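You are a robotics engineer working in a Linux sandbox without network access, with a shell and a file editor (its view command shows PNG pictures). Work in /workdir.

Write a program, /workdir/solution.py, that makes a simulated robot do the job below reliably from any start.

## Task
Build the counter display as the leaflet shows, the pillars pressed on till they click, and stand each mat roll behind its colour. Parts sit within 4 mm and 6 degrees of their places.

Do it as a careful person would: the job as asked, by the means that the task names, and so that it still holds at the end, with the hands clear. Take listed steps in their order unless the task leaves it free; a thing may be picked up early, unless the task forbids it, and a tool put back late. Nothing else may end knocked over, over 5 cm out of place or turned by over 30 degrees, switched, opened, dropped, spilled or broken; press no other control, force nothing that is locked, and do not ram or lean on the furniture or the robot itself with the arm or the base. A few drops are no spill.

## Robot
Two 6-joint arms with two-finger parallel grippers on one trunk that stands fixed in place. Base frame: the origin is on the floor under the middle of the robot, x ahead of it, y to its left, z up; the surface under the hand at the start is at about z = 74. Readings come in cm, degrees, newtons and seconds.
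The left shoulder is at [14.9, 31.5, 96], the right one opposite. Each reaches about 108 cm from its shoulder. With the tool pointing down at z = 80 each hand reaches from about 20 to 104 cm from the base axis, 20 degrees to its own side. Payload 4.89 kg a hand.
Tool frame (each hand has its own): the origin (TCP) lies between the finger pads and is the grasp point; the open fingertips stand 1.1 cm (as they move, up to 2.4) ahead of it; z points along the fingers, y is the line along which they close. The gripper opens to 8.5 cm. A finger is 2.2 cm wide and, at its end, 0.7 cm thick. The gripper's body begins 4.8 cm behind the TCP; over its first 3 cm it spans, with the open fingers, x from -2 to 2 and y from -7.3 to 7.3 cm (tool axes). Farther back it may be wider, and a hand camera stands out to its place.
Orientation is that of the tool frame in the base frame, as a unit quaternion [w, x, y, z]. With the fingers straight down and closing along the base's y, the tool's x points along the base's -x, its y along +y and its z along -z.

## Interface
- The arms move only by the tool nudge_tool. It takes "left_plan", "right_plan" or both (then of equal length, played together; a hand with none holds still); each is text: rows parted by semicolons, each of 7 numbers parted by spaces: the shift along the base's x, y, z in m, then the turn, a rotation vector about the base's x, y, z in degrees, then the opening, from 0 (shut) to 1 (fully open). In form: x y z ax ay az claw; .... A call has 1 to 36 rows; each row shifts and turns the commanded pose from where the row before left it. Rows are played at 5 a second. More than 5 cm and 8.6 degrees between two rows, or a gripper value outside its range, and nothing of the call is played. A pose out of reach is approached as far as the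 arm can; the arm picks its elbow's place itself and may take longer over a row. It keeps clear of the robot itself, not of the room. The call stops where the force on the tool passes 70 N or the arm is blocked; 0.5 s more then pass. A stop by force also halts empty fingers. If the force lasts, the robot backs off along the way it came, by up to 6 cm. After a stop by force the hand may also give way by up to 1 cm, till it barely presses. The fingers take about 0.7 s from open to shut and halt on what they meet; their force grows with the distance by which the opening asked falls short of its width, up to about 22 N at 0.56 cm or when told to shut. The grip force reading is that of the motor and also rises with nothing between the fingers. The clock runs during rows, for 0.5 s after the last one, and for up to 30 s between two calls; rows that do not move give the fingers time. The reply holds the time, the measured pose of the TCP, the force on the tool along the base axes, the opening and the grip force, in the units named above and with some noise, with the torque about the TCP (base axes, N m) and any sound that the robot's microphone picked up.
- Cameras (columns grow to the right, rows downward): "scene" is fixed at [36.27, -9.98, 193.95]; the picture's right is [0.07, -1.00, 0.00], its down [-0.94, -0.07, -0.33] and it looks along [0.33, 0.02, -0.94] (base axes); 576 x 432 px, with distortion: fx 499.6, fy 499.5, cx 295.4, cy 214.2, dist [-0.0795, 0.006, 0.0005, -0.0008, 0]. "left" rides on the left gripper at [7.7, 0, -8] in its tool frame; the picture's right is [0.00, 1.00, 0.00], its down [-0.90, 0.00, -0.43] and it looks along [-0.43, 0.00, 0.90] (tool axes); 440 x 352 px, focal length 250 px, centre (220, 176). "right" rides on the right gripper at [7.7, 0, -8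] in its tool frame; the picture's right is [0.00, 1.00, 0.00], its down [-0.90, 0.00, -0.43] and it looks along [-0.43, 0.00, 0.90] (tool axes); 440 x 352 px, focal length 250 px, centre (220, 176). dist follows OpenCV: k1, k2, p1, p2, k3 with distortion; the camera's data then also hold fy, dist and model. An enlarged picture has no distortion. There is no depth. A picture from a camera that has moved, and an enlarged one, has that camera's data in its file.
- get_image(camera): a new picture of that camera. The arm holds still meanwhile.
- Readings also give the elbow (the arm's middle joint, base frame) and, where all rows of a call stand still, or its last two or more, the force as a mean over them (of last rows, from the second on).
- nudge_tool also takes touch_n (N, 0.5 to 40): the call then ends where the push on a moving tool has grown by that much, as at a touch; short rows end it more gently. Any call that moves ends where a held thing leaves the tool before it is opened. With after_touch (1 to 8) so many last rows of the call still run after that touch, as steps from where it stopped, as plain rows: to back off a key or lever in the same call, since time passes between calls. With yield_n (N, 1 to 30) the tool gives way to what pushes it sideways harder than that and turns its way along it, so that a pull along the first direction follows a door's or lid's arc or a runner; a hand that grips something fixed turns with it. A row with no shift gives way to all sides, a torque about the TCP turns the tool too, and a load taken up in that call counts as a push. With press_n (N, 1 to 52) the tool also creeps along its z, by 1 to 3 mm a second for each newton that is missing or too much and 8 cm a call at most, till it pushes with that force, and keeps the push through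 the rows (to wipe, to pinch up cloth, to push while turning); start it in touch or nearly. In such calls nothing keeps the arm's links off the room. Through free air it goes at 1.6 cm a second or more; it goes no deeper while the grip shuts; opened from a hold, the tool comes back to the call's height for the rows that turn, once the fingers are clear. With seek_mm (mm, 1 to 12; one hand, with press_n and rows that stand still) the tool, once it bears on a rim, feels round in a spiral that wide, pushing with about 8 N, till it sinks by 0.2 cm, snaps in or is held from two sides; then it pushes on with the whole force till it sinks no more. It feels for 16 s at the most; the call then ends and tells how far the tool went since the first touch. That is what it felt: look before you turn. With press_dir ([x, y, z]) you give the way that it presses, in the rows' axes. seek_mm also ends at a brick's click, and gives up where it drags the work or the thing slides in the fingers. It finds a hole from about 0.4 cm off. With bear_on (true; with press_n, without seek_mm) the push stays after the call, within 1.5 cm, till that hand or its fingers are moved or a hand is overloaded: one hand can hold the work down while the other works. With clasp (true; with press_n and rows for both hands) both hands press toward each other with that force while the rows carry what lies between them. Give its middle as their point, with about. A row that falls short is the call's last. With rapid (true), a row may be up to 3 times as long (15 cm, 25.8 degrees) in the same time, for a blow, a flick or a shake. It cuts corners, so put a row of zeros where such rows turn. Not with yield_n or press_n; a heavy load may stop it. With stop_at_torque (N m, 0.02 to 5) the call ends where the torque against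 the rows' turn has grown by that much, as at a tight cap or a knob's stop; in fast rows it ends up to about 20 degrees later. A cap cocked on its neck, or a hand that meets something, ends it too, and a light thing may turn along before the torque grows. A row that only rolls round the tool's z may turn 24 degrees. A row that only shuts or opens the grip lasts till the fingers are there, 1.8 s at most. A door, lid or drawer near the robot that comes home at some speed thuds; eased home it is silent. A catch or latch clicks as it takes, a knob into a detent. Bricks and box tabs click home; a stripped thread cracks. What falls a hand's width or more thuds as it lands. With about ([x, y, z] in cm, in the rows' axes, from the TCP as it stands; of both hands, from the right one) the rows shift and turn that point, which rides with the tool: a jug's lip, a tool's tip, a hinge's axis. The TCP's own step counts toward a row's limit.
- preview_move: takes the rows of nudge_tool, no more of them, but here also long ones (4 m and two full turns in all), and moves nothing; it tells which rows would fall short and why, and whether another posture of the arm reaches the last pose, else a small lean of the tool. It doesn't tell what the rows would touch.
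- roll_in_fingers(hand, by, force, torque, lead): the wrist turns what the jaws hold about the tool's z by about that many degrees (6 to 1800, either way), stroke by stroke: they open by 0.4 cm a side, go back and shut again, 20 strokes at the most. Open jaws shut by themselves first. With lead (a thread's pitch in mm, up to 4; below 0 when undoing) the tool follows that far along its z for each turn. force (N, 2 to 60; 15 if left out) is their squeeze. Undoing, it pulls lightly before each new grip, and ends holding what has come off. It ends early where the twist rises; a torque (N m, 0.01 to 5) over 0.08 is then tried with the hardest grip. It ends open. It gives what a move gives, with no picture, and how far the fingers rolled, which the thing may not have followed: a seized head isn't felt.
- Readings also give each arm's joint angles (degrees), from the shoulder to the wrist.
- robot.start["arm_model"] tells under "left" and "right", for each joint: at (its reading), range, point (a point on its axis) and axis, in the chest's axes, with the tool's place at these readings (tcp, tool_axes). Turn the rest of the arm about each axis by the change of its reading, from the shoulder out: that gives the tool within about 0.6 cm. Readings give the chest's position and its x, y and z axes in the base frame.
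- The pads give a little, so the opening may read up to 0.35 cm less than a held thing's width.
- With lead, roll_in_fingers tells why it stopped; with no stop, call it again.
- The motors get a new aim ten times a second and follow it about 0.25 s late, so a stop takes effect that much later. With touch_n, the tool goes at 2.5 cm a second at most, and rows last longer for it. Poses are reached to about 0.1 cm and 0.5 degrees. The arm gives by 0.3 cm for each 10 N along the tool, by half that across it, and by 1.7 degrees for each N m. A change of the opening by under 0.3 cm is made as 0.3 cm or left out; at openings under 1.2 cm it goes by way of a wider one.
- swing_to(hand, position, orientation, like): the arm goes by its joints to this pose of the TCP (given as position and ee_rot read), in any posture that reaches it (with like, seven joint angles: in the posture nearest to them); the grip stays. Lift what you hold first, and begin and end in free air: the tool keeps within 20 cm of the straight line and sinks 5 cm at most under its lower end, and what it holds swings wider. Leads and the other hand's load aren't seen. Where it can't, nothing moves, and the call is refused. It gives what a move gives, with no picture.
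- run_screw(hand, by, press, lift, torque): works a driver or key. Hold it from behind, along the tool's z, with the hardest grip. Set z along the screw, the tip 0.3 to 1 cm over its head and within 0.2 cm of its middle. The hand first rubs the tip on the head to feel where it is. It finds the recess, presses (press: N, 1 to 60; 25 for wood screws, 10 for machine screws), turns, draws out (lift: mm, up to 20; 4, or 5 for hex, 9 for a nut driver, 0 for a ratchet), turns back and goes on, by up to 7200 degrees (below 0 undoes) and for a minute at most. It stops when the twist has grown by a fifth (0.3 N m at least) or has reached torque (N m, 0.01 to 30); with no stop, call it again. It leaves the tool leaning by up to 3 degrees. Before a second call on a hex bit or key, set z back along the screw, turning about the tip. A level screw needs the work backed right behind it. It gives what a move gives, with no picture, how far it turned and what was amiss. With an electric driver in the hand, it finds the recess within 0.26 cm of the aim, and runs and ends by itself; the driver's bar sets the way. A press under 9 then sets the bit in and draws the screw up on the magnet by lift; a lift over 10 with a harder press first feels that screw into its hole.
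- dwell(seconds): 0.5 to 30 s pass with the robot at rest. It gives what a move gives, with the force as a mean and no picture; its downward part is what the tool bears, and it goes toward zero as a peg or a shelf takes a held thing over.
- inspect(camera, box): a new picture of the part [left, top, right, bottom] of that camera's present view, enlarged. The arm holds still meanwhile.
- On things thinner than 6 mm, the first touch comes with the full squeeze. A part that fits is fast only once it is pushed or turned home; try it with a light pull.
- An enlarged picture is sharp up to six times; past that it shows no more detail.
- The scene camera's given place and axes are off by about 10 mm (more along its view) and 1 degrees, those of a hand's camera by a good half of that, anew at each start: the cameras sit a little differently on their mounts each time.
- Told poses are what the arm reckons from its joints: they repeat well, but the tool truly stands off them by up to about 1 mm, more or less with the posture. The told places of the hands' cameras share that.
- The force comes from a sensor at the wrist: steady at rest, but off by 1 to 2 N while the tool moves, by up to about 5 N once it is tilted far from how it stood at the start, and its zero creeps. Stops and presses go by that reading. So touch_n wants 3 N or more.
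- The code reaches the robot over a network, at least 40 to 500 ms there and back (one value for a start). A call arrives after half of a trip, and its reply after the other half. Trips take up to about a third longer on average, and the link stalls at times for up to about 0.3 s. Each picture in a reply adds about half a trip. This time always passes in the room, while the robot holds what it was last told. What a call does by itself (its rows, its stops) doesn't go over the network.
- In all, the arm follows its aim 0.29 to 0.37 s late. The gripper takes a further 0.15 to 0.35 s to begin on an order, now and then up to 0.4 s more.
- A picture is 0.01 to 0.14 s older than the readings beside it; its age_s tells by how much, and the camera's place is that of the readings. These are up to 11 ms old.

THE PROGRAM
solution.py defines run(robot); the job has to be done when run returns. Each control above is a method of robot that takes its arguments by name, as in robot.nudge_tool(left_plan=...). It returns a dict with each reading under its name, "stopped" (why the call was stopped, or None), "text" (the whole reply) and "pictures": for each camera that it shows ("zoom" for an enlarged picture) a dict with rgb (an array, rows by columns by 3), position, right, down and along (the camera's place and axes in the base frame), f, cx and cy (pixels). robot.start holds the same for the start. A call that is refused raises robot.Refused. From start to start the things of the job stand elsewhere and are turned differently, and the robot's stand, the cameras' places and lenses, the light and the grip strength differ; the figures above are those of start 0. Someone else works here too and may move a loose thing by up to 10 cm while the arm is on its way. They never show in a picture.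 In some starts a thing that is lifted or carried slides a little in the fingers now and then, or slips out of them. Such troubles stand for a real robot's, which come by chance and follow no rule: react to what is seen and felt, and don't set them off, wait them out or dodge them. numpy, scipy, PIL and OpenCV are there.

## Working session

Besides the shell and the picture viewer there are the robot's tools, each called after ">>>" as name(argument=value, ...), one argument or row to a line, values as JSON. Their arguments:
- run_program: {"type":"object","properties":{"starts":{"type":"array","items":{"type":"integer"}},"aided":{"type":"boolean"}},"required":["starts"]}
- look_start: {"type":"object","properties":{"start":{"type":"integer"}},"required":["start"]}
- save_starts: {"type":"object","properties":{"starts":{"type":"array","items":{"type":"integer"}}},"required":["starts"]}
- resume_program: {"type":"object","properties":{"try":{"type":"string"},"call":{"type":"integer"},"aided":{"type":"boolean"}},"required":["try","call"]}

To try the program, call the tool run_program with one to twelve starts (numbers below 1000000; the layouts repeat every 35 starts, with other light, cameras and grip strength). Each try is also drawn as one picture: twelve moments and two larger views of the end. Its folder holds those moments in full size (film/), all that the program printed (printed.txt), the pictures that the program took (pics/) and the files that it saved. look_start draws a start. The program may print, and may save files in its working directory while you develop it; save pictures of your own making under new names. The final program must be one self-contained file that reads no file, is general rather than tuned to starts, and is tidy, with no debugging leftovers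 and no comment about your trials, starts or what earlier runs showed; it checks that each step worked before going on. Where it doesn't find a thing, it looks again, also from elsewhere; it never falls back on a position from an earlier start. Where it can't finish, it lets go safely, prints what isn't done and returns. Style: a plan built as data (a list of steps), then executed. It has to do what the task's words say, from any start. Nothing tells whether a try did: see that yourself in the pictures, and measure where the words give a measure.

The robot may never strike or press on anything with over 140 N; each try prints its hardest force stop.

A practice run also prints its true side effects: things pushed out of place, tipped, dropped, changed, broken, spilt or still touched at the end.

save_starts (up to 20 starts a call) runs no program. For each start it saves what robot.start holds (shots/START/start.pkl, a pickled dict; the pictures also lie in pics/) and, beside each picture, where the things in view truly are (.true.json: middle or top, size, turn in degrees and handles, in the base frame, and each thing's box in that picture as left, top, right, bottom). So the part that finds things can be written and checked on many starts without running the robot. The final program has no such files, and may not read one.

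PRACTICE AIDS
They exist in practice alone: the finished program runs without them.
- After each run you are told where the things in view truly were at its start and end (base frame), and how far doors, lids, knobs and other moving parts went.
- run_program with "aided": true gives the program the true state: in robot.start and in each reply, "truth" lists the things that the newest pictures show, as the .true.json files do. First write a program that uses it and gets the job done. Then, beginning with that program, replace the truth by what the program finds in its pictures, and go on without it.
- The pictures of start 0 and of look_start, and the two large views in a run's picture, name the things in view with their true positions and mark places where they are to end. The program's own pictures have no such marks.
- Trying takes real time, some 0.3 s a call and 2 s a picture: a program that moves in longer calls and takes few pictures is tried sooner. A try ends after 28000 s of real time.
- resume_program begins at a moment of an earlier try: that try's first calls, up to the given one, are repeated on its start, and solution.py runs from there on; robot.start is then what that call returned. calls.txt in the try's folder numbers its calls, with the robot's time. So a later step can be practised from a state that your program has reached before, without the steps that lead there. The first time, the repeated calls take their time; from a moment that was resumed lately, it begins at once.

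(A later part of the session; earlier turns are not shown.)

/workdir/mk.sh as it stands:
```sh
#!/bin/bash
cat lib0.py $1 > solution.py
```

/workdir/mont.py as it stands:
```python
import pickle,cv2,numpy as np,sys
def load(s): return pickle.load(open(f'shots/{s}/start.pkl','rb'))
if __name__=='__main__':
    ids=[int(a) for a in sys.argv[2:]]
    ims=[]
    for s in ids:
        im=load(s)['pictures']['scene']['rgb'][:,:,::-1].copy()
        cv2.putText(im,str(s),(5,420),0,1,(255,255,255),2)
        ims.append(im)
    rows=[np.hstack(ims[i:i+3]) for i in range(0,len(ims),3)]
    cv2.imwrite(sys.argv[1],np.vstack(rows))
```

```bash
cd /workdir; ls runs/004_start0 runs/004_start0/pics; cat runs/004_start0/printed.txt | head -60; cat runs/004_start0/calls.txt
```

```text
runs/004_start0:
calls.txt
film
film.png
pics
printed.txt
solution.py

runs/004_start0/pics:
000_left.json
000_left.png
000_right.json
000_right.png
000_scene.json
000_scene.png
003_right.json
003_right.png
004_zoom.json
004_zoom.png
005_zoom.json
005_zoom.png
006_zoom.json
006_zoom.png
007_zoom.json
007_zoom.png
008_zoom.json
008_zoom.png
010_zoom.json
010_zoom.png
011_zoom.json
011_zoom.png
012_zoom.json
012_zoom.png
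013_zoom.json
013_zoom.png
clock: 1.8
left_position: [43.13, 55.87, 111.97]
left_ee_rot: [0.0, 0.0, 1.0, 0.001]
left_wrist_force: [0.0, 0.1, 0.2]
left_torque: [-0.02, 0.01, -0.01]
left_finger_gap: 8.51
left_grasp_force: 0.1
left_joint angles: [-40.2, -16.3, 0.0, 107.2, 91.0, 90.0, -40.2]
left_elbow: [-2.71, 33.8, 136.8]
right_position: [79.98, -24.97, 105.09]
right_ee_rot: [0.299, 0.001, 0.954, -0.001]
right_wrist_force: [-1.1, -0.5, 0.7]
right_torque: [0.11, -0.22, 0.06]
right_finger_gap: 8.51
right_grasp_force: 0.0
right_joint angles: [3.5, 23.5, 0.0, 90.1, 148.4, 92.2, 2.9]
right_elbow: [22.9, -40.3, 135.0]
right joints allow a turn about the tool's z of: [170.0, -170.0]
chest position: [-0.01, 0.02, 96.02]
chest axes: [[1.0, 0.0001, -0.0001], [-0.0001, 1.0, 0.0], [0.0001, 0.0, 1.0]]
dict_keys(['stopped', 'text', 'clock', 'left_position', 'left_ee_rot', 'left_wrist_force', 'left_torque', 'left_finger_gap', 'left_grasp_force', 'left_joint angles', 'left_elbow', 'right_position', 'right_ee_rot', 'right_wrist_force', 'right_torque', 'right_finger_gap', 'right_grasp_force', 'right_joint angles', 'right_elbow', "right joints allow a turn about the tool's z of", 'chest position', 'chest axes', 'truth', 'pictures']) dict_keys([])
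taken
dict_keys(['stopped', 'text', 'taken', 'truth', 'pictures'])
1.00 times; it has an f, cx and cy of its own
{'position': array([ 77.15, -21.98, 100.2 ]), 'right': array([-6.2e-03,  1.0e+00, -7.0e-04]), 'down': array([0.4919, 0.0037, 0.8707]), 'along': array([ 0.8706,  0.0051, -0.4919]), 'f': 250.5, 'cx': 220.0, 'cy': 176.0, 'age_s': 0.117, 'rgb': (352, 440, 3)}
2.75 times; it has an f, cx and cy of its own
{'position': array([ 77.15, -21.98, 100.19]), 'right': array([-6.3e-03,  1.0e+00, -7.0e-04]), 'down': array([0.4919, 0.0037, 0.8707]), 'along': array([ 0.8706,  0.0052, -0.4919]), 'f': 688.8, 'cx': 440.0, 'cy': 374.0, 'age_s': 0.102, 'rgb': (352, 440, 3)}
2.75 times; it has an f, cx and cy of its own
{'position': array([ 77.15, -21.98, 100.2 ]), 'right': array([-6.2e-03,  1.0e+00, -8.0e-04]), 'down': array([0.4919, 0.0037, 0.8707]), 'along': array([ 0.8706,  0.0051, -0.4919]), 'f': 688.8, 'cx': 0.0, 'cy': 374.0, 'age_s': 0.1, 'rgb': (352, 440, 3)}
2.75 times; it has an f, cx and cy of its own
{'position': array([ 77.15, -21.98, 100.2 ]), 'right': array([-6.2e-03,  1.0e+00, -8.0e-04]), 'down': array([0.4919, 0.0037, 0.8707]), 'along': array([ 0.8706,  0.0051, -0.4919]), 'f': 688.8, 'cx': 440.0, 'cy': 22.0, 'age_s': 0.108, 'rgb': (352, 440, 3)}
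2.75 times; it has an f, cx and cy of its own
{'position': array([ 77.15, -21.98, 100.2 ]), 'right': array([-6.2e-03,  1.0e+00, -7.0e-04]), 'down': array([0.4919, 0.0037, 0.8707]), 'along': array([ 0.8706,  0.0051, -0.4919]), 'f': 688.8, 'cx': 0.0, 'cy': 22.0, 'age_s': 0.106, 'rgb': (352, 440, 3)}
{'position': array([ 36.27,  -9.98, 193.95]), 'right': array([ 0.0721, -0.9974,  0.    ]), 'down': array([-0.9405, -0.068 , -0.3329]), 'along': array([ 0.3321,  0.024 , -0.943 ]), 'f': 2985.5, 'cx': 244.3, 'cy': 1210.1, 'age_s': 0.11, 'rgb': (435, 576, 3)}
{'position': array([ 36.27,  -9.98, 193.95]), 'right': array([ 0.0721, -0.9974,  0.    ]), 'down': array([-0.9405, -0.068 , -0.3329]), 'along': array([ 0.3321,  0.024 , -0.943 ]), 'f': 2943.6, 'cx': -294.2, 'cy': 1169.8, 'age_s': 0.108, 'rgb': (435, 576, 3)}
{'position': array([ 36.27,  -9.98, 193.95]), 'right': array([ 0.0721, -0.9974,  0.    ]), 'down': array([-0.9405, -0.068 , -0.3329]), 'along': array([ 0.3321,  0.024 , -0.943 ]), 'f': 3007.0, 'cx': 244.5, 'cy': 848.5, 'age_s': 0.113, 'rgb': (435, 576, 3)}
{'position': array([ 36.27,  -9.98, 193.95]), 'right': array([ 0.0721, -0.9974,  0.    ]), 'down': array([-0.9405, -0.068 , -0.3329]), 'along': array([ 0.3321,  0.024 , -0.943 ]), 'f': 2969.7, 'cx': -295.8, 'cy': 813.2, 'age_s': 0.098, 'rgb': (435, 576, 3)}
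1 1.8 s nudge_tool
2 3.3 s nudge_tool
3 3.5 s get_image
4 3.9 s inspect
5 4.2 s inspect
6 4.5 s inspect
7 4.9 s inspect
8 5.2 s inspect
9 5.6 s inspect
10 5.9 s inspect
11 6.3 s inspect
12 6.6 s inspect
```

View /workdir/runs/004_start0/film.png

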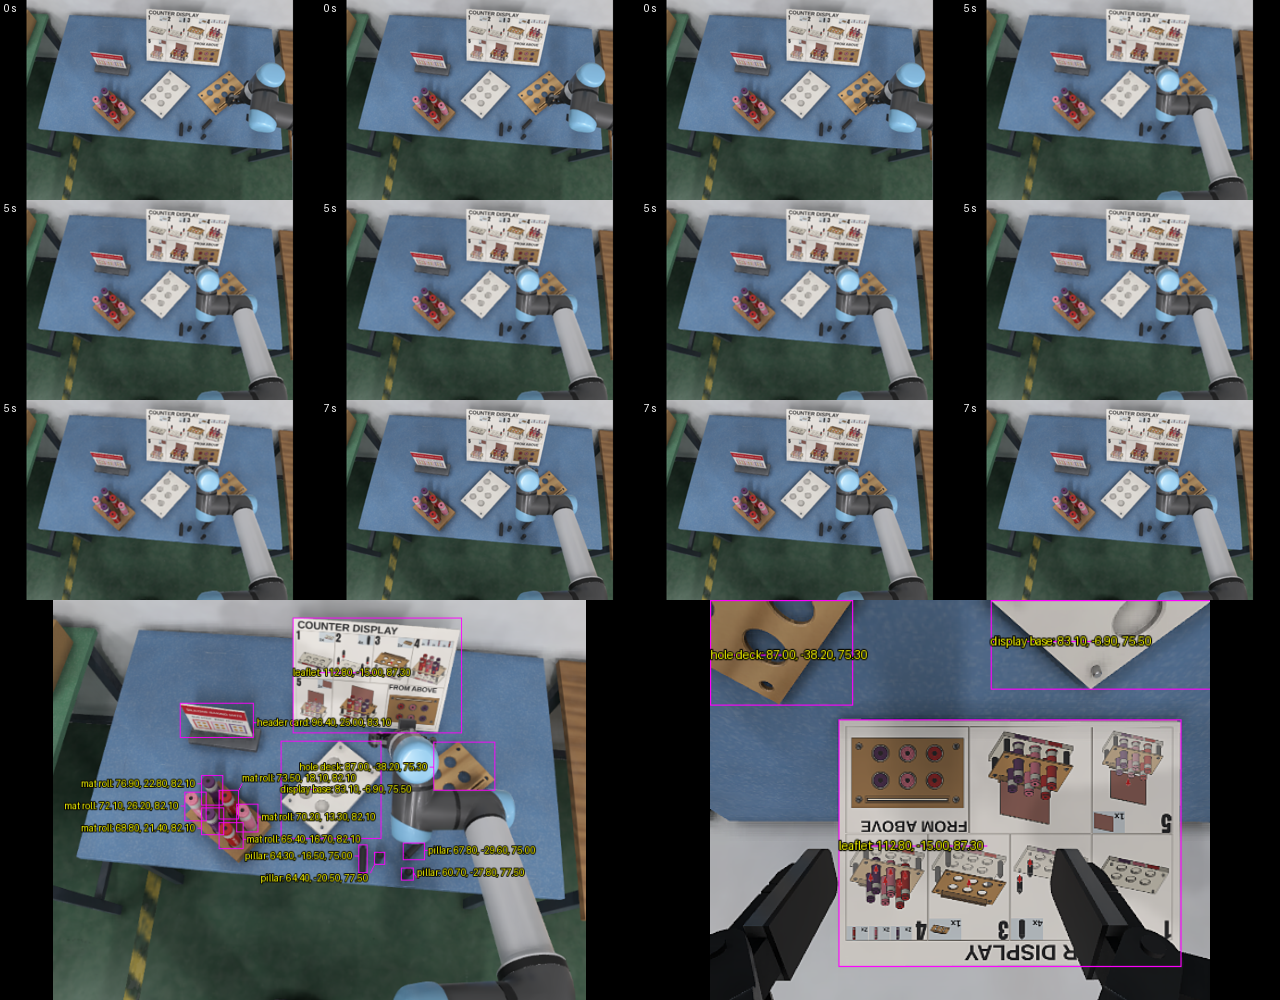

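```bash
cd /workdir; python3 -c "
import cv2,numpy as np
p='runs/004_start0/pics/'
a=[cv2.imread(p+f'{i:03d}_zoom.png') for i in (10,11,12,13)]
cv2.imwrite('v/a.png',cv2.resize(np.vstack([np.hstack(a[:2]),np.hstack(a[2:])]),None,fx=1.4,fy=1.4,interpolation=cv2.INTER_CUBIC))
a=[cv2.imread(p+f'{i:03d}_zoom.png') for i in (5,6,7,8)]
cv2.imwrite('v/b.png',cv2.resize(np.vstack([np.hstack(a[:2]),np.hstack(a[2:])])[::-1,::-1],None,fx=1.6,fy=1.6,interpolation=cv2.INTER_CUBIC))
"
```

```text
(no output)
```

View /workdir/v/a.png

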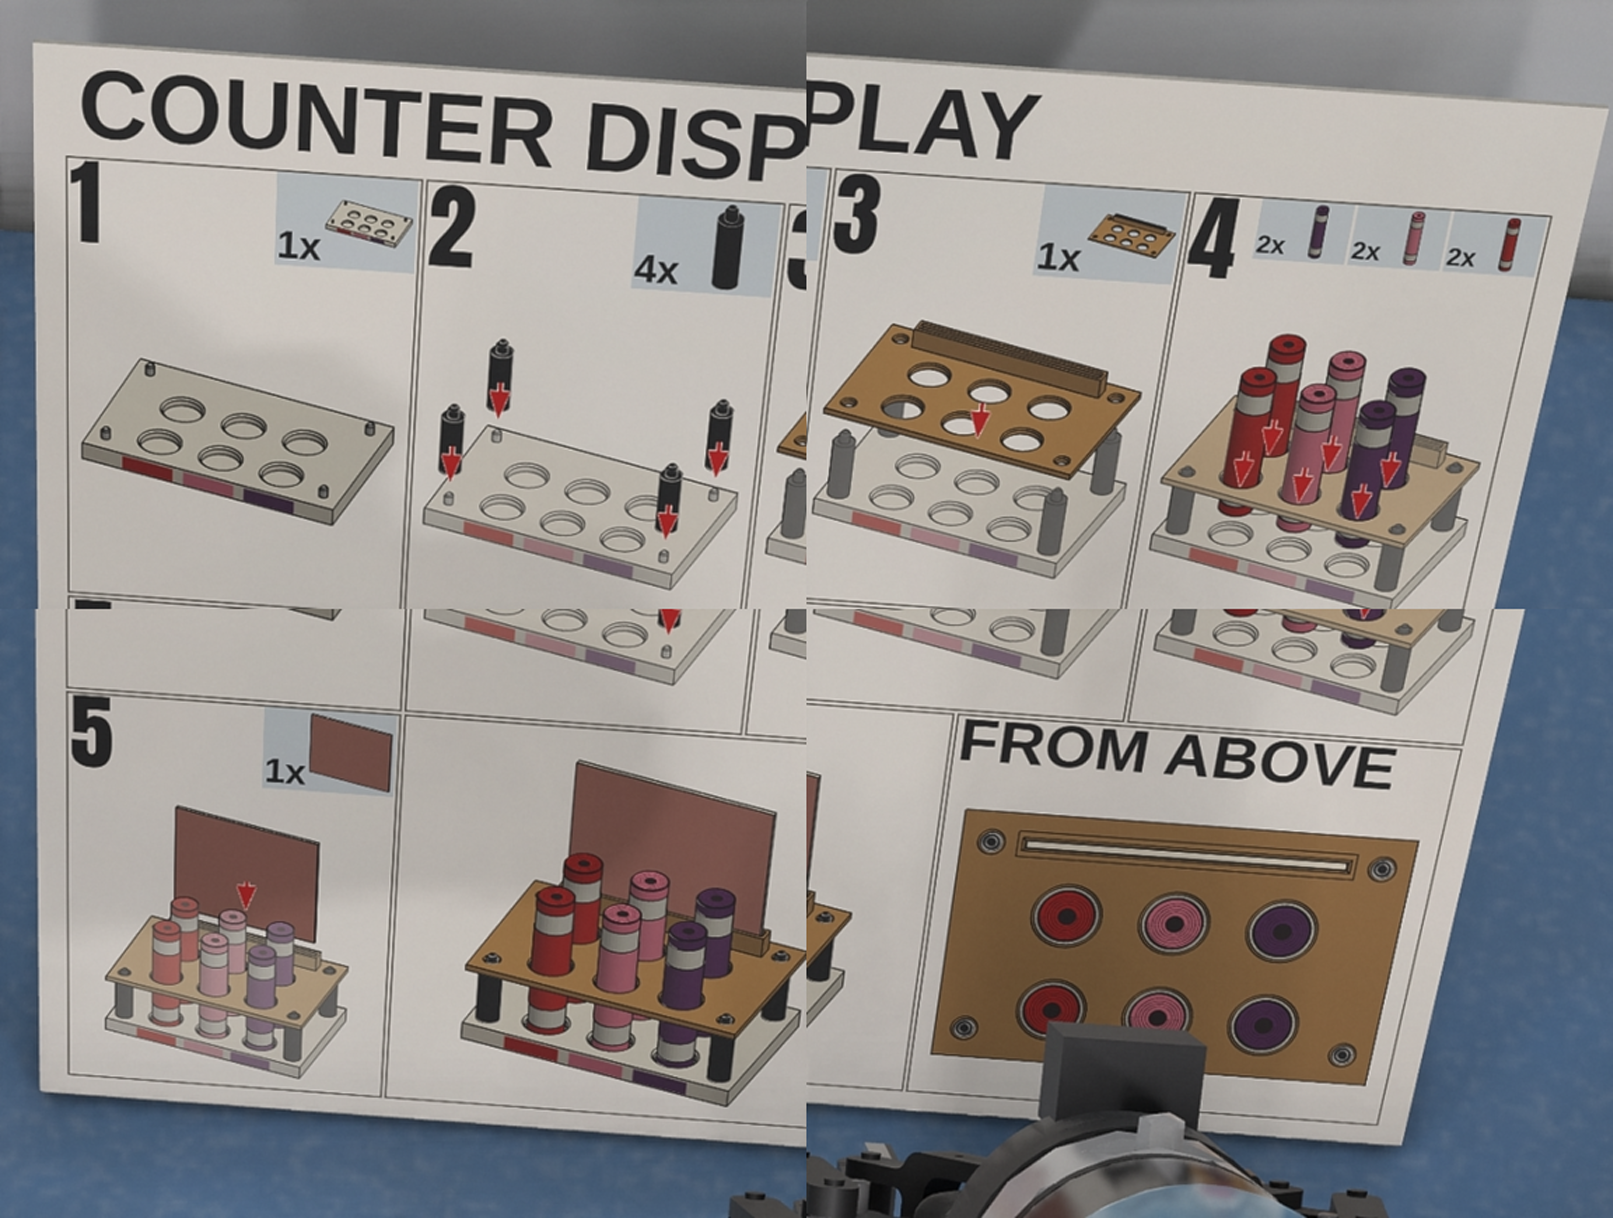

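```bash
cd /workdir; cat > truth.py <<'E'
import json,pickle,numpy as np
def things(s):
    th={}
    for c in ['scene','left','right']:
        for t in json.load(open(f'/workdir/shots/{s}/pics/000_{c}.true.json'))['things']:
            th[(t['name'],tuple(t['centre']))]=t
    out={}
    for t in th.values(): out.setdefault(t['name'],[]).append(t)
    return out
E
python3 -c "
from truth import *
AX={'L':np.array([6,42.]),'R':np.array([6,-42.])}
def loc(t,x,y):
    a=np.radians(t['yaw']); return np.array(t['centre'][:2])+x*np.array([np.cos(a),np.sin(a)])+y*np.array([-np.sin(a),np.cos(a)])
def d(p): return '%3.0f/%3.0f'%tuple(np.linalg.norm(np.array(p[:2])-AX[k]) for k in 'LR')
for s in range(25):
    T=things(s); b=T['display base'][0]; k=T['hole deck'][0]; c=T['header card'][0]
    a=np.radians(c['yaw']); n=np.array([-np.sin(a),np.cos(a)])
    print(s,'yaw',b['yaw'],'studs',[d(loc(b,x,y)) for x in(-10.5,10.5) for y in (-6,6)],'slot',d(loc(b,0,6)),'deck',d(k['centre']),'rail',d(loc(k,0,6)),'card',d(c['centre']),'plane %.0f'%abs(n@(np.array(c['centre'][:2])-AX['L'])),'pil',[d(p['centre']) for p in T['pillar']], [ (n,T[n][0]['centre'],T[n][0]['yaw']) for n in T if n=='leaflet'])
"; python3 mont.py v/m2.png 18 19 20 21 22 23
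```

```text
0 yaw 144.0 studs ['102/ 95', '102/ 86', ' 81/ 86', ' 81/ 75'] slot  91/ 80 deck 114/ 81 rail 114/ 77 card  92/113 plane 91 pil [' 83/ 64', ' 86/ 62', ' 95/ 63', ' 89/ 57'] []
1 yaw -83.0 studs [' 82/ 85', ' 92/ 96', ' 96/ 78', '104/ 90'] slot  98/ 93 deck 113/ 82 rail 108/ 81 card  98/116 plane 97 pil [' 89/ 66', ' 92/ 62', ' 97/ 65', '103/ 63'] []
2 yaw 177.0 studs [' 94/ 95', ' 99/ 90', ' 75/ 78', ' 81/ 71'] slot  90/ 80 deck 110/ 87 rail 105/ 81 card 100/118 plane 99 pil [' 88/ 70', '100/ 71', '106/ 74', ' 90/ 63'] []
3 yaw 42.0 studs [' 94/ 77', ' 82/ 73', ' 99/ 97', ' 88/ 94'] slot  85/ 84 deck 109/ 78 rail 108/ 82 card  96/113 plane 94 pil [' 78/ 66', ' 84/ 62', ' 93/ 61', ' 98/ 61'] []
4 yaw 172.0 studs [' 98/ 95', '102/ 89', ' 78/ 78', ' 84/ 71'] slot  93/ 80 deck 108/ 78 rail 110/ 74 card  92/111 plane 85 pil [' 87/ 62', ' 93/ 61', ' 91/ 57', '103/ 56'] []
5 yaw 132.0 studs [' 97/ 98', ' 93/ 87', ' 78/ 95', ' 73/ 83'] slot  83/ 84 deck 104/ 74 rail 107/ 80 card  93/120 plane 90 pil [' 73/ 69', ' 84/ 68', ' 87/ 61', ' 81/ 61'] []
6 yaw -168.0 studs [' 92/ 90', '101/ 88', ' 78/ 70', ' 88/ 67'] slot  94/ 77 deck 115/ 76 rail 118/ 81 card  90/109 plane 90 pil [' 88/ 59', ' 99/ 75', ' 97/ 70', ' 93/ 57'] []
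7 yaw -9.0 studs [' 83/ 76', ' 78/ 84', '102/ 94', ' 99/100'] slot  88/ 92 deck 111/ 82 rail 115/ 88 card  87/108 plane 82 pil [' 87/ 71', ' 93/ 67', ' 94/ 62', '100/ 67'] []
8 yaw -2.0 studs [' 79/ 65', ' 72/ 72', ' 96/ 84', ' 90/ 89'] slot  81/ 80 deck 110/ 77 rail 112/ 75 card  90/111 plane 81 pil [' 93/ 76', ' 87/ 59', ' 95/ 56', ' 92/ 56'] []
9 yaw -2.0 studs [' 81/ 91', ' 78/ 98', '101/108', ' 98/115'] slot  88/106 deck 104/ 92 rail 101/ 86 card  97/125 plane 97 pil [' 82/ 82', ' 89/ 78', ' 91/ 76', ' 99/ 74'] []
10 yaw 5.0 studs [' 89/ 75', ' 81/ 80', '105/ 95', ' 98/ 99'] slot  89/ 89 deck 110/ 79 rail 104/ 74 card  87/115 plane 80 pil [' 83/ 67', ' 83/ 60', ' 92/ 64', ' 90/ 57'] []
11 yaw 1.0 studs [' 86/ 79', ' 79/ 85', '103/ 98', ' 98/103'] slot  88/ 94 deck 114/ 90 rail 111/ 84 card  97/120 plane 96 pil [' 93/ 77', ' 96/ 76', '100/ 70', '105/ 71'] []
12 yaw -7.0 studs [' 82/ 80', ' 78/ 88', '102/ 98', ' 98/104'] slot  88/ 96 deck 109/ 89 rail 105/ 90 card  93/114 plane 87 pil [' 81/ 69', ' 90/ 73', ' 90/ 62', '103/ 71'] []
13 yaw -176.0 studs [' 95/104', '100/100', ' 76/ 86', ' 82/ 80'] slot  91/ 90 deck 108/ 85 rail 114/ 90 card  91/117 plane 88 pil [' 85/ 76', ' 85/ 67', ' 93/ 70', ' 92/ 62'] []
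14 yaw -18.0 studs [' 89/ 77', ' 86/ 86', '109/ 94', '106/101'] slot  96/ 93 deck 117/ 85 rail 111/ 80 card  95/107 plane 87 pil [' 85/ 69', '100/ 68', ' 94/ 69', '105/ 62'] []
15 yaw -14.0 studs [' 85/ 71', ' 81/ 79', '105/ 88', '101/ 95'] slot  91/ 87 deck 119/ 83 rail 115/ 82 card  94/113 plane 94 pil [' 99/ 74', ' 91/ 64', '102/ 63', '107/ 79'] []
16 yaw -25.0 studs [' 71/ 77', ' 71/ 88', ' 92/ 89', ' 92/ 98'] slot  82/ 93 deck  99/ 74 rail 104/ 80 card  93/122 plane 80 pil [' 70/ 68', ' 84/ 66', ' 86/ 60', ' 88/ 65'] []
17 yaw -90.0 studs [' 77/ 88', ' 88/ 97', ' 88/ 77', ' 97/ 88'] slot  92/ 92 deck 109/ 83 rail 115/ 88 card 102/123 plane 99 pil [' 80/ 73', ' 88/ 71', ' 96/ 67', ' 99/ 64'] []
18 yaw 84.0 studs ['104/ 90', ' 93/ 79', ' 96/100', ' 85/ 91'] slot  88/ 85 deck 121/ 90 rail 127/ 96 card  99/120 plane 96 pil [' 99/ 80', ' 94/ 69', '104/ 73', '105/ 67'] []
19 yaw -177.0 studs [' 95/ 89', '102/ 86', ' 79/ 70', ' 87/ 66'] slot  94/ 76 deck 113/ 78 rail 119/ 80 card  94/103 plane 87 pil [' 90/ 60', ' 97/ 62', ' 95/ 70', '107/ 60'] []
20 yaw -107.0 studs [' 75/ 97', ' 87/104', ' 77/ 80', ' 89/ 88'] slot  87/ 96 deck 102/ 83 rail 106/ 89 card  87/119 plane 86 pil [' 71/ 76', ' 80/ 69', ' 84/ 66', ' 89/ 60'] []
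21 yaw -169.0 studs [' 92/ 93', ' 99/ 90', ' 76/ 73', ' 85/ 70'] slot  92/ 80 deck 106/ 77 rail 110/ 83 card  82/105 plane 82 pil [' 87/ 61', ' 90/ 66', '101/ 64', ' 94/ 59'] []
22 yaw 79.0 studs [' 93/ 86', ' 82/ 76', ' 88/ 99', ' 76/ 91'] slot  78/ 83 deck 104/ 78 rail 109/ 83 card  92/120 plane 79 pil [' 75/ 71', ' 79/ 64', ' 85/ 67', ' 91/ 67'] []
23 yaw -11.0 studs [' 85/ 80', ' 82/ 88', '105/ 98', '102/104'] slot  92/ 96 deck 111/ 87 rail 114/ 93 card  90/117 plane 90 pil [' 86/ 67', ' 92/ 74', ' 92/ 64', '103/ 68'] []
24 yaw -104.0 studs [' 77/ 89', ' 89/ 97', ' 83/ 74', ' 94/ 83'] slot  91/ 90 deck 113/ 81 rail 108/ 76 card  92/114 plane 91 pil [' 91/ 74', ' 98/ 70', ' 82/ 67', ' 95/ 58'] []
```

View /workdir/v/m2.png

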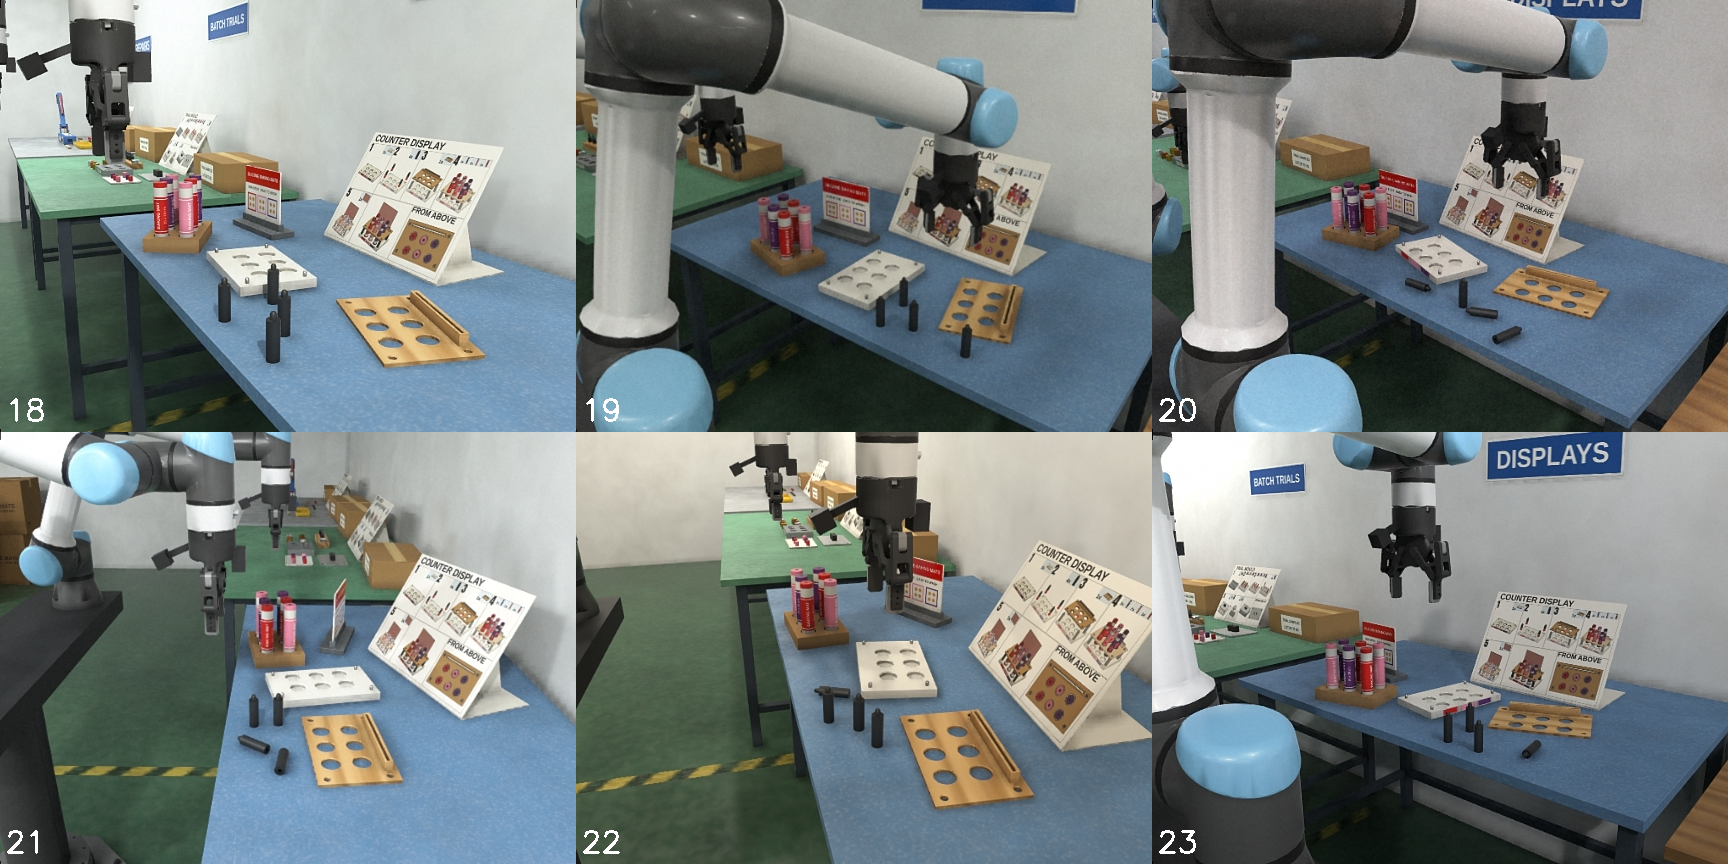

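```bash
cd /workdir; cat > lib0.py <<'E'
import numpy as np, cv2, pickle
from scipy.spatial.transform import Rotation as Rot

def R_of(q): return Rot.from_quat([q[1],q[2],q[3],q[0]]).as_matrix()
def q_of(R):
    x,y,z,w=Rot.from_matrix(R).as_quat(); return [w,x,y,z]
DOWN=np.array([[-1,0,0],[0,1,0],[0,0,-1.]])
def rz(a): return Rot.from_euler('z',a,degrees=True).as_matrix()
def ry(a): return Rot.from_euler('y',a,degrees=True).as_matrix()
def rx(a): return Rot.from_euler('x',a,degrees=True).as_matrix()
M=np.diag([1,-1,1.])
K=np.array([0,0,1.])
def ik(side,p,R):
    p=np.array(p,float)
    if side=='left': p=M@p; R=M@R@M
    z=R[:,2]; w=p-24.2*z-np.array([6,-42,96.])
    rho=np.hypot(w[0],w[1]); h=np.arctan2(w[1],w[0])-np.arcsin(13.4/rho)
    f=np.array([np.cos(h),np.sin(h),0]); l=np.array([-np.sin(h),np.cos(h),0])
    d=-np.arcsin(z@l); t=np.arctan2(z@f,-z[2]); a=np.cos(t)*f+np.sin(t)*K
    w2=w-10*a; r,zz=w2@f,w2[2]; D=np.hypot(r,zz)
    c=(D*D-42.5**2-39.2**2)/(2*42.5*39.2)
    if c>1: return None
    q4=np.arccos(c); q2=np.arctan2(r,zz)-np.arctan2(39.2*np.sin(q4),42.5+39.2*c)
    q7=np.arctan2(np.cross(-a,R[:,0])@z,-a@R[:,0])
    return np.degrees([h,q2,0,q4,t+q2+q4,np.pi/2+d,q7])
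def fk(side,q):
    h,q2,_,q4,q5,q6,q7=np.radians(q)
    f=np.array([np.cos(h),np.sin(h),0]); l=np.array([-np.sin(h),np.cos(h),0])
    E=np.array([6,-42,96.])+0.7*l+42.5*(np.sin(q2)*f+np.cos(q2)*K)
    W1=E+39.2*(np.sin(q2+q4)*f+np.cos(q2+q4)*K); t=q5-q2-q4
    a=np.cos(t)*f+np.sin(t)*K; W3=W1+12.7*l+10*a; d=q6-np.pi/2
    z=(np.sin(t)*f-np.cos(t)*K)*np.cos(d)-l*np.sin(d)
    x=-a*np.cos(q7)+np.cross(z,-a)*np.sin(q7)
    p=W3+24.2*z; R=np.column_stack([x,np.cross(z,x),z])
    if side=='left': p=M@p; R=M@R@M
    return p,R
CAMR=np.array([[0,1,0],[-0.9028,0,-0.4300],[-0.4300,0,0.9028]]).T
CAMP=np.array([7.7,0,-8.])
def tool_dir(az,tilt,roll=0):
    """fingers lean by tilt towards azimuth az; roll 0: camera on the near side"""
    return rz(az)@ry(-tilt)@DOWN@rz(roll)
def view(target,dist,R):
    c=np.array(target,float)-dist*(R@CAMR[:,2])
    return c-R@CAMP,R
class Arm:
    def __init__(s,robot,side):
        s.r=robot; s.side=side; s.last=robot.start; s.open=1.0
    @property
    def p(s): return np.array(s.last[s.side+'_position'],float)
    @property
    def R(s): return R_of(s.last[s.side+'_ee_rot'])
    @property
    def q(s): return np.array(s.last[s.side+'_joint angles'],float)
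    def rows(s,p,R,op=None,step=4.0,astep=8.0,n=1):
        op=s.open if op is None else op
        d=np.array(p,float)-s.p; rv=Rot.from_matrix(R@s.R.T).as_rotvec(degrees=True)
        n=int(max(n,np.ceil(np.linalg.norm(d)/step),np.ceil(np.linalg.norm(rv)/astep)))
        return [list(d/n/100)+list(rv/n)+[op]]*n
    def play(s,rows,**k):
        for i in range(0,len(rows),36):
            t='; '.join(' '.join(f'{v:.5f}' for v in r) for r in rows[i:i+36])
            s.last=s.r.nudge_tool(**{s.side+'_plan':t},**k)
            if s.last['stopped']: print('STOP',s.last['stopped']); break
        s.open=rows[-1][6]
        return s.last
    def go(s,p,R=None,op=None,step=4.0,n=1,**k):
        return s.play(s.rows(p,s.R if R is None else R,op,step,n=n),**k)
    def joint(s,p,R):
        q1=ik(s.side,p,R)
        if q1 is None or abs(q1[6])>174: print('no ik',p,q1); return None
        q0=ik(s.side,s.p,s.R)
        for n in range(1,200):
            P=[fk(s.side,q0+(q1-q0)*i/n) for i in range(n+1)]
            rows=[list((b[0]-a[0])/100)+list(Rot.from_matrix(b[1]@a[1].T).as_rotvec(degrees=True))+[s.open] for a,b in zip(P,P[1:])]
            A=np.array(rows)
            if np.linalg.norm(A[:,:3],axis=1).max()<0.045 and np.linalg.norm(A[:,3:6],axis=1).max()<8.2: break
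        s.play(rows+[[0]*6+[s.open]])
        print(s.side,'err',np.round(s.p-p,2),np.round(Rot.from_matrix(s.R@R.T).as_rotvec(degrees=True),2),'dq',np.round(s.q-q1,1))
        return s.last
SHOTS=[]
def shot(robot,arm,tag,target=None,size=None,cam=None):
    cam=cam or arm.side
    if target is None: pic=robot.get_image(camera=cam)['pictures'][cam]
    else:
        if cam=='scene':
            c=robot.start['pictures']['scene']; C=c['position']; RC=np.column_stack([c['right'],c['down'],c['along']]); f,cx,cy,W,H=c['f'],c['cx'],c['cy'],576,432
        else:
            C=arm.p+arm.R@CAMP; RC=arm.R@CAMR; f,cx,cy,W,H=250.5,220,176,440,352
        v=RC.T@(np.array(target)-C); u=f*v[:2]/v[2]+[cx,cy]; w=min(max(size*f/v[2],W/6),W); h=w*H/W
        l=np.clip(u[0]-w/2,0,W-w); t=np.clip(u[1]-h/2,0,H-h)
        pic=robot.inspect(camera=cam,box=[int(l),int(t),int(l+w),int(t+h)])['pictures']['zoom']
    pic=dict(pic); pic.update(tag=tag,side=cam,p=arm.p,R=arm.R,q=arm.q,gap=arm.last[arm.side+'_finger_gap'])
    SHOTS.append(pic); pickle.dump(SHOTS,open('shots.pkl','wb'))
    return pic
def T(robot,name):
    return [t for t in robot.start['truth'] if t['name']==name]
def loc(t,x,y,z):
    return np.array([*t['centre'][:2],74.])+rz(t['yaw'])@np.array([x,y,z])
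E
python3 - <<'E'
from lib0 import *
from mont import load
for s in (0,1,7):
    d=load(s)
    for side in ('left','right'):
        p=d[side+'_position'];R=R_of(d[side+'_ee_rot']); q=ik(side,p,R)
        print(np.round(q,1),d[side+'_joint angles'],np.round(fk(side,q)[0]-p,3),np.abs(fk(side,q)[1]-R).max())
print(ik('right',[79.98,-24.97,105.09],R_of([0.299,0.001,0.954,-0.001])))
E
cat > e2.py <<'E'
def run(robot):
    R=Arm(robot,'right'); L=Arm(robot,'left')
    b=T(robot,'display base')[0]; d=T(robot,'hole deck')[0]; c=T(robot,'header card')[0]; P=T(robot,'pillar')
    print(robot.start['truth'])
    for name,t in (('deck',d),('base',b)):
        for k,(az,tilt,roll,dist) in enumerate([(0,-25,0,30),(0,25,160,30),(0,10,90,33),(0,10,-90,33),(20,25,0,38)]):
            if R.joint(*view(loc(t,0,0,1),dist,tool_dir(az,tilt,roll))) is None: continue
            shot(robot,R,name,loc(t,0,0,1),32)
            if k in (1,4):
                for x,y in ((-9,5),(9,-5)): shot(robot,R,name+'z',loc(t,x,y,1),10)
    for t in P[:2]:
        for az,tilt,roll in ((0,25,0),(90,20,0),(180,15,180-20)):
            if R.joint(*view(t['centre'],27,tool_dir(az,tilt,roll))) is None: continue
            shot(robot,R,'pillar',t['centre'],10)
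    R.joint([60,-30,105],DOWN)
    m=np.mean([t['centre'] for t in T(robot,'mat roll')],axis=0)
    for az,tilt,roll in ((0,-20,0),(0,25,0),(-60,25,0)):
        if L.joint(*view(m,38,tool_dir(az,tilt,roll))) is None: continue
        shot(robot,L,'rolls',m,30)
    for az,tilt,roll in ((0,35,0),(-60,30,0),(0,45,165)):
        if L.joint(*view(c['centre'],38,tool_dir(az,tilt,roll))) is None: continue
        shot(robot,L,'card',c['centre'],30)
        shot(robot,L,'cardz',loc(c,-8,0,3),12)
E
./mk.sh e2.py
```

```text
[-40.2 -16.3   0.  107.2  91.   90.1 -40.2] [-40.2, -16.3, 0.0, 107.2, 91.0, 90.0, -40.2] [-0.  0.  0.] 1.1102230246251565e-16
[-8.8 18.3  0.  81.1 99.5 90.1 -8.8] [-8.8, 18.3, 0.0, 81.1, 99.4, 90.1, -8.8] [ 0. -0.  0.] 1.1102230246251565e-16
[  6.4  16.3   0.   84.3 100.6  90.    6.4] [6.5, 16.3, 0.0, 84.3, 100.6, 90.0, 6.5] [-0.  0.  0.] 2.20646460947545e-16
[-10.   11.5   0.   96.  107.6  90.1 -10. ] [-10.0, 11.5, 0.0, 95.9, 107.5, 90.1, -10.0] [0. 0. 0.] 3.3306690738754696e-16
[  4.9  20.1   0.   81.8 101.9  90.    4.9] [4.9, 20.1, 0.0, 81.8, 101.9, 90.0, 4.9] [ 0.  0. -0.] 0.0
[ -2.6  15.6   0.   88.3 103.8  90.   -2.6] [-2.6, 15.6, 0.0, 88.2, 103.8, 90.0, -2.6] [0. 0. 0.] 2.2181283812070828e-16
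[  3.4865512   23.52370979   0.          90.09702431 148.36750204
  92.13265072   2.9393542 ]
```

>>> run_program(
  starts=[0],
  aided=true,
)

```text
start 0: the program ran to its end; ended at 78 s after 48 calls; force stops 0; side effects: none; picture: runs/005_start0/film.png
truly, at the start (base frame, cm): display base middle [83.1, -6.9, 75.5], turned 144.0 degrees; mat roll middle [73.5, 18.1, 82.1], turned 25.0 degrees; mat roll middle [65.4, 16.7, 82.1], turned 75.0 degrees; header card middle [96.4, 25.0, 83.1], turned -93.0 degrees; mat roll middle [72.1, 26.2, 82.1], turned -125.0 degrees; mat roll middle [70.2, 13.3, 82.1], turned 125.0 degrees; hole deck middle [87.0, -38.2, 75.3], turned 133.0 degrees; mat roll middle [76.9, 22.8, 82.1], turned -75.0 degrees; mat roll middle [68.8, 21.4, 82.1], turned -25.0 degrees; pillar middle [64.3, -16.5, 75.0], turned 0.0 degrees; pillar middle [64.4, -20.5, 77.5], turned -96.0 degrees; pillar middle [67.8, -29.6, 75.0], turned 140.0 degrees; pillar middle [60.7, -27.8, 77.5], turned -93.0 degrees
truly, at the end (base frame, cm): display base middle [83.1, -6.9, 75.5], turned 144.0 degrees; mat roll middle [73.5, 18.1, 82.1], turned 25.0 degrees; mat roll middle [65.4, 16.7, 82.1], turned 75.0 degrees; header card middle [96.4, 25.0, 83.1], turned -93.0 degrees; mat roll middle [72.1, 26.2, 82.1], turned -125.0 degrees; mat roll middle [70.2, 13.3, 82.1], turned 125.0 degrees; hole deck middle [87.0, -38.2, 75.3], turned 133.0 degrees; mat roll middle [76.9, 22.8, 82.1], turned -75.0 degrees; mat roll middle [68.8, 21.4, 82.1], turned -25.0 degrees; pillar middle [64.3, -16.5, 75.0], turned 0.0 degrees; pillar middle [64.4, -20.5, 77.5], turned -96.0 degrees; pillar middle [67.8, -29.6, 75.0], turned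 140.0 degrees; pillar middle [60.7, -27.8, 77.5], turned -93.0 degrees; card holder middle [96.4, 25.0, 75.7], turned -93.0 degrees; roll holder middle [71.1, 19.8, 75.6], turned -125.0 degrees
entre': [64.3, -16.5, 75.0], 'size': [2.0, 2.0, 7.1], 'yaw': 0.0, 'tilt': 90, 'foot_top_z': [74.0, 76.0]}, {'name': 'pillar', 'centre': [64.4, -20.5, 77.5], 'size': [2.0, 2.0, 7.1], 'yaw': -96.0, 'tilt': 0, 'foot_top_z': [74.0, 81.1]}, {'name': 'pillar', 'centre': [67.8, -29.6, 75.0], 'size': [2.0, 2.0, 7.1], 'yaw': 140.0, 'tilt': 90, 'foot_top_z': [74.0, 76.0]}, {'name': 'pillar', 'centre': [60.7, -27.8, 77.5], 'size': [2.0, 2.0, 7.1], 'yaw': -93.0, 'tilt': 0, 'foot_top_z': [74.0, 81.1]}]
no ik [ 90.35244641 -38.2         94.49359277] None
right err [-0.05  0.03  0.04] [0.02 0.02 0.18] dq [-0.1 -0.1  0.   0.  -0.1 -0.2 -0.1]
right err [ 0.04 -0.05 -0.04] [ 0.09 -0.3  -0.07] dq [-0.1 -0.   0.   0.3  0.5 -0.1  0. ]
right err [ 0.01  0.   -0.04] [ 0.08 -0.15  0.01] dq [-0.   0.   0.   0.1  0.2 -0.1 -0. ]
right err [-0.01 -0.05  0.02] [ 0.12 -0.2  -0.16] dq [-0.1  0.   0.   0.1  0.1 -0.2  0.1]
no ik [86.45244641 -6.9        94.49359277] None
no ik [79.46333694 -5.12149525 94.36106037] [ 19.70276948  39.78895866   0.          74.9158087  138.40659361
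  98.19148543 177.98107668]
right err [ 0.03  0.   -0.07] [ 0.33 -0.06 -0.05] dq [-0.1 -0.1  0.   0.3  0.4 -0.2  0. ]
right err [ 0.02 -0.01  0.01] [-0.09 -0.14  0.07] dq [ 0.   0.   0.  -0.   0.1  0.1 -0.2]
right err [-0.02  0.01  0.03] [ 0.05 -0.1   0.07] dq [ 0.  -0.1  0.   0.1  0.1 -0.  -0.1]
right err [ 0.02 -0.04  0.07] [0.11 0.18 0.02] dq [-0.2 -0.2  0.  -0.  -0.1 -0.2 -0.2]
right err [-0.03  0.05 -0.07] [0.28 0.08 0.01] dq [-0.1  0.1  0.   0.1 -0.  -0.3 -0.2]
right err [-0.02 -0.02  0.01] [-0.25 -0.01  0.48] dq [ 0.1 -0.   0.  -0.1  0.   0.4 -0.3]
right err [-0.02 -0.04  0.04] [ 0.05  0.04 -0.22] dq [-0.  -0.1  0.   0.1 -0.1 -0.   0.2]
right err [-0.01  0.05 -0.04] [0.2  0.13 0.19] dq [-0.   0.1  0.  -0.1 -0.1 -0.2 -0.1]
right err [-0.01  0.04 -0.03] [-0.22  0.14  0.02] dq [ 0.1  0.2  0.  -0.2 -0.2  0.2  0.2]
right err [ 0.07 -0.04 -0.04] [ 0.   -0.11  0.  ] dq [-0.   0.1  0.   0.1  0.1  0.  -0. ]
left err [-0.05 -0.01 -0.  ] [0.04 0.04 0.23] dq [-0.   0.   0.   0.1 -0.   0.1  0.2]
left err [ 0.01  0.   -0.  ] [ 0.22 -0.29  0.05] dq [ 0.1  0.1  0.   0.1  0.3  0.3 -0.1]
left err [0.01 0.   0.02] [-0.06  0.21 -0.26] dq [-0.   0.1  0.  -0.3 -0.5 -0.  -0.3]
left err [-0.   -0.02 -0.03] [-0.03  0.34  0.11] dq [ 0.  -0.   0.  -0.1 -0.4  0.1  0.1]
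left err [0.02 0.04 0.02] [-0.17 -0.16 -0.02] dq [-0.1  0.   0.   0.   0.1 -0.2 -0. ]
left err [-0.02 -0.01 -0.04] [ 0.05 -0.04  0.19] dq [0.  0.  0.  0.  0.1 0.2 0.1]
```

```bash
cd /workdir; ls runs/005_start0; cat > sheet.py <<'E'
import pickle,cv2,numpy as np,sys
def sheet(ims,out,cols=4,scale=1.0,labels=None):
    H=max(i.shape[0] for i in ims);W=max(i.shape[1] for i in ims)
    o=[]
    for k,i in enumerate(ims):
        c=np.zeros((H,W,3),np.uint8); c[:i.shape[0],:i.shape[1]]=i[:,:,::-1] if i.ndim==3 else i[:,:,None]
        if scale!=1: c=cv2.resize(c,None,fx=scale,fy=scale,interpolation=cv2.INTER_CUBIC if scale>1 else cv2.INTER_AREA)
        cv2.putText(c,str(labels[k] if labels else k),(4,16),0,0.55,(0,255,255),1); o.append(c)
    while len(o)%cols: o.append(np.zeros_like(o[0]))
    cv2.imwrite(out,np.vstack([np.hstack(o[i:i+cols]) for i in range(0,len(o),cols)]))
if __name__=='__main__':
    S=pickle.load(open(sys.argv[1],'rb')); a,b=int(sys.argv[2]),int(sys.argv[3])
    idx=list(range(a,min(b,len(S))))
    sheet([S[i]['rgb'] for i in idx],'v/a.png',int(sys.argv[4]) if len(sys.argv)>4 else 4,float(sys.argv[5]) if len(sys.argv)>5 else 1,[f"{i} {S[i]['tag']}" for i in idx])
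E
python3 sheet.py runs/005_start0/shots.pkl 0 16
```

```text
calls.txt
film
film.png
pics
printed.txt
shots.pkl
solution.py
```

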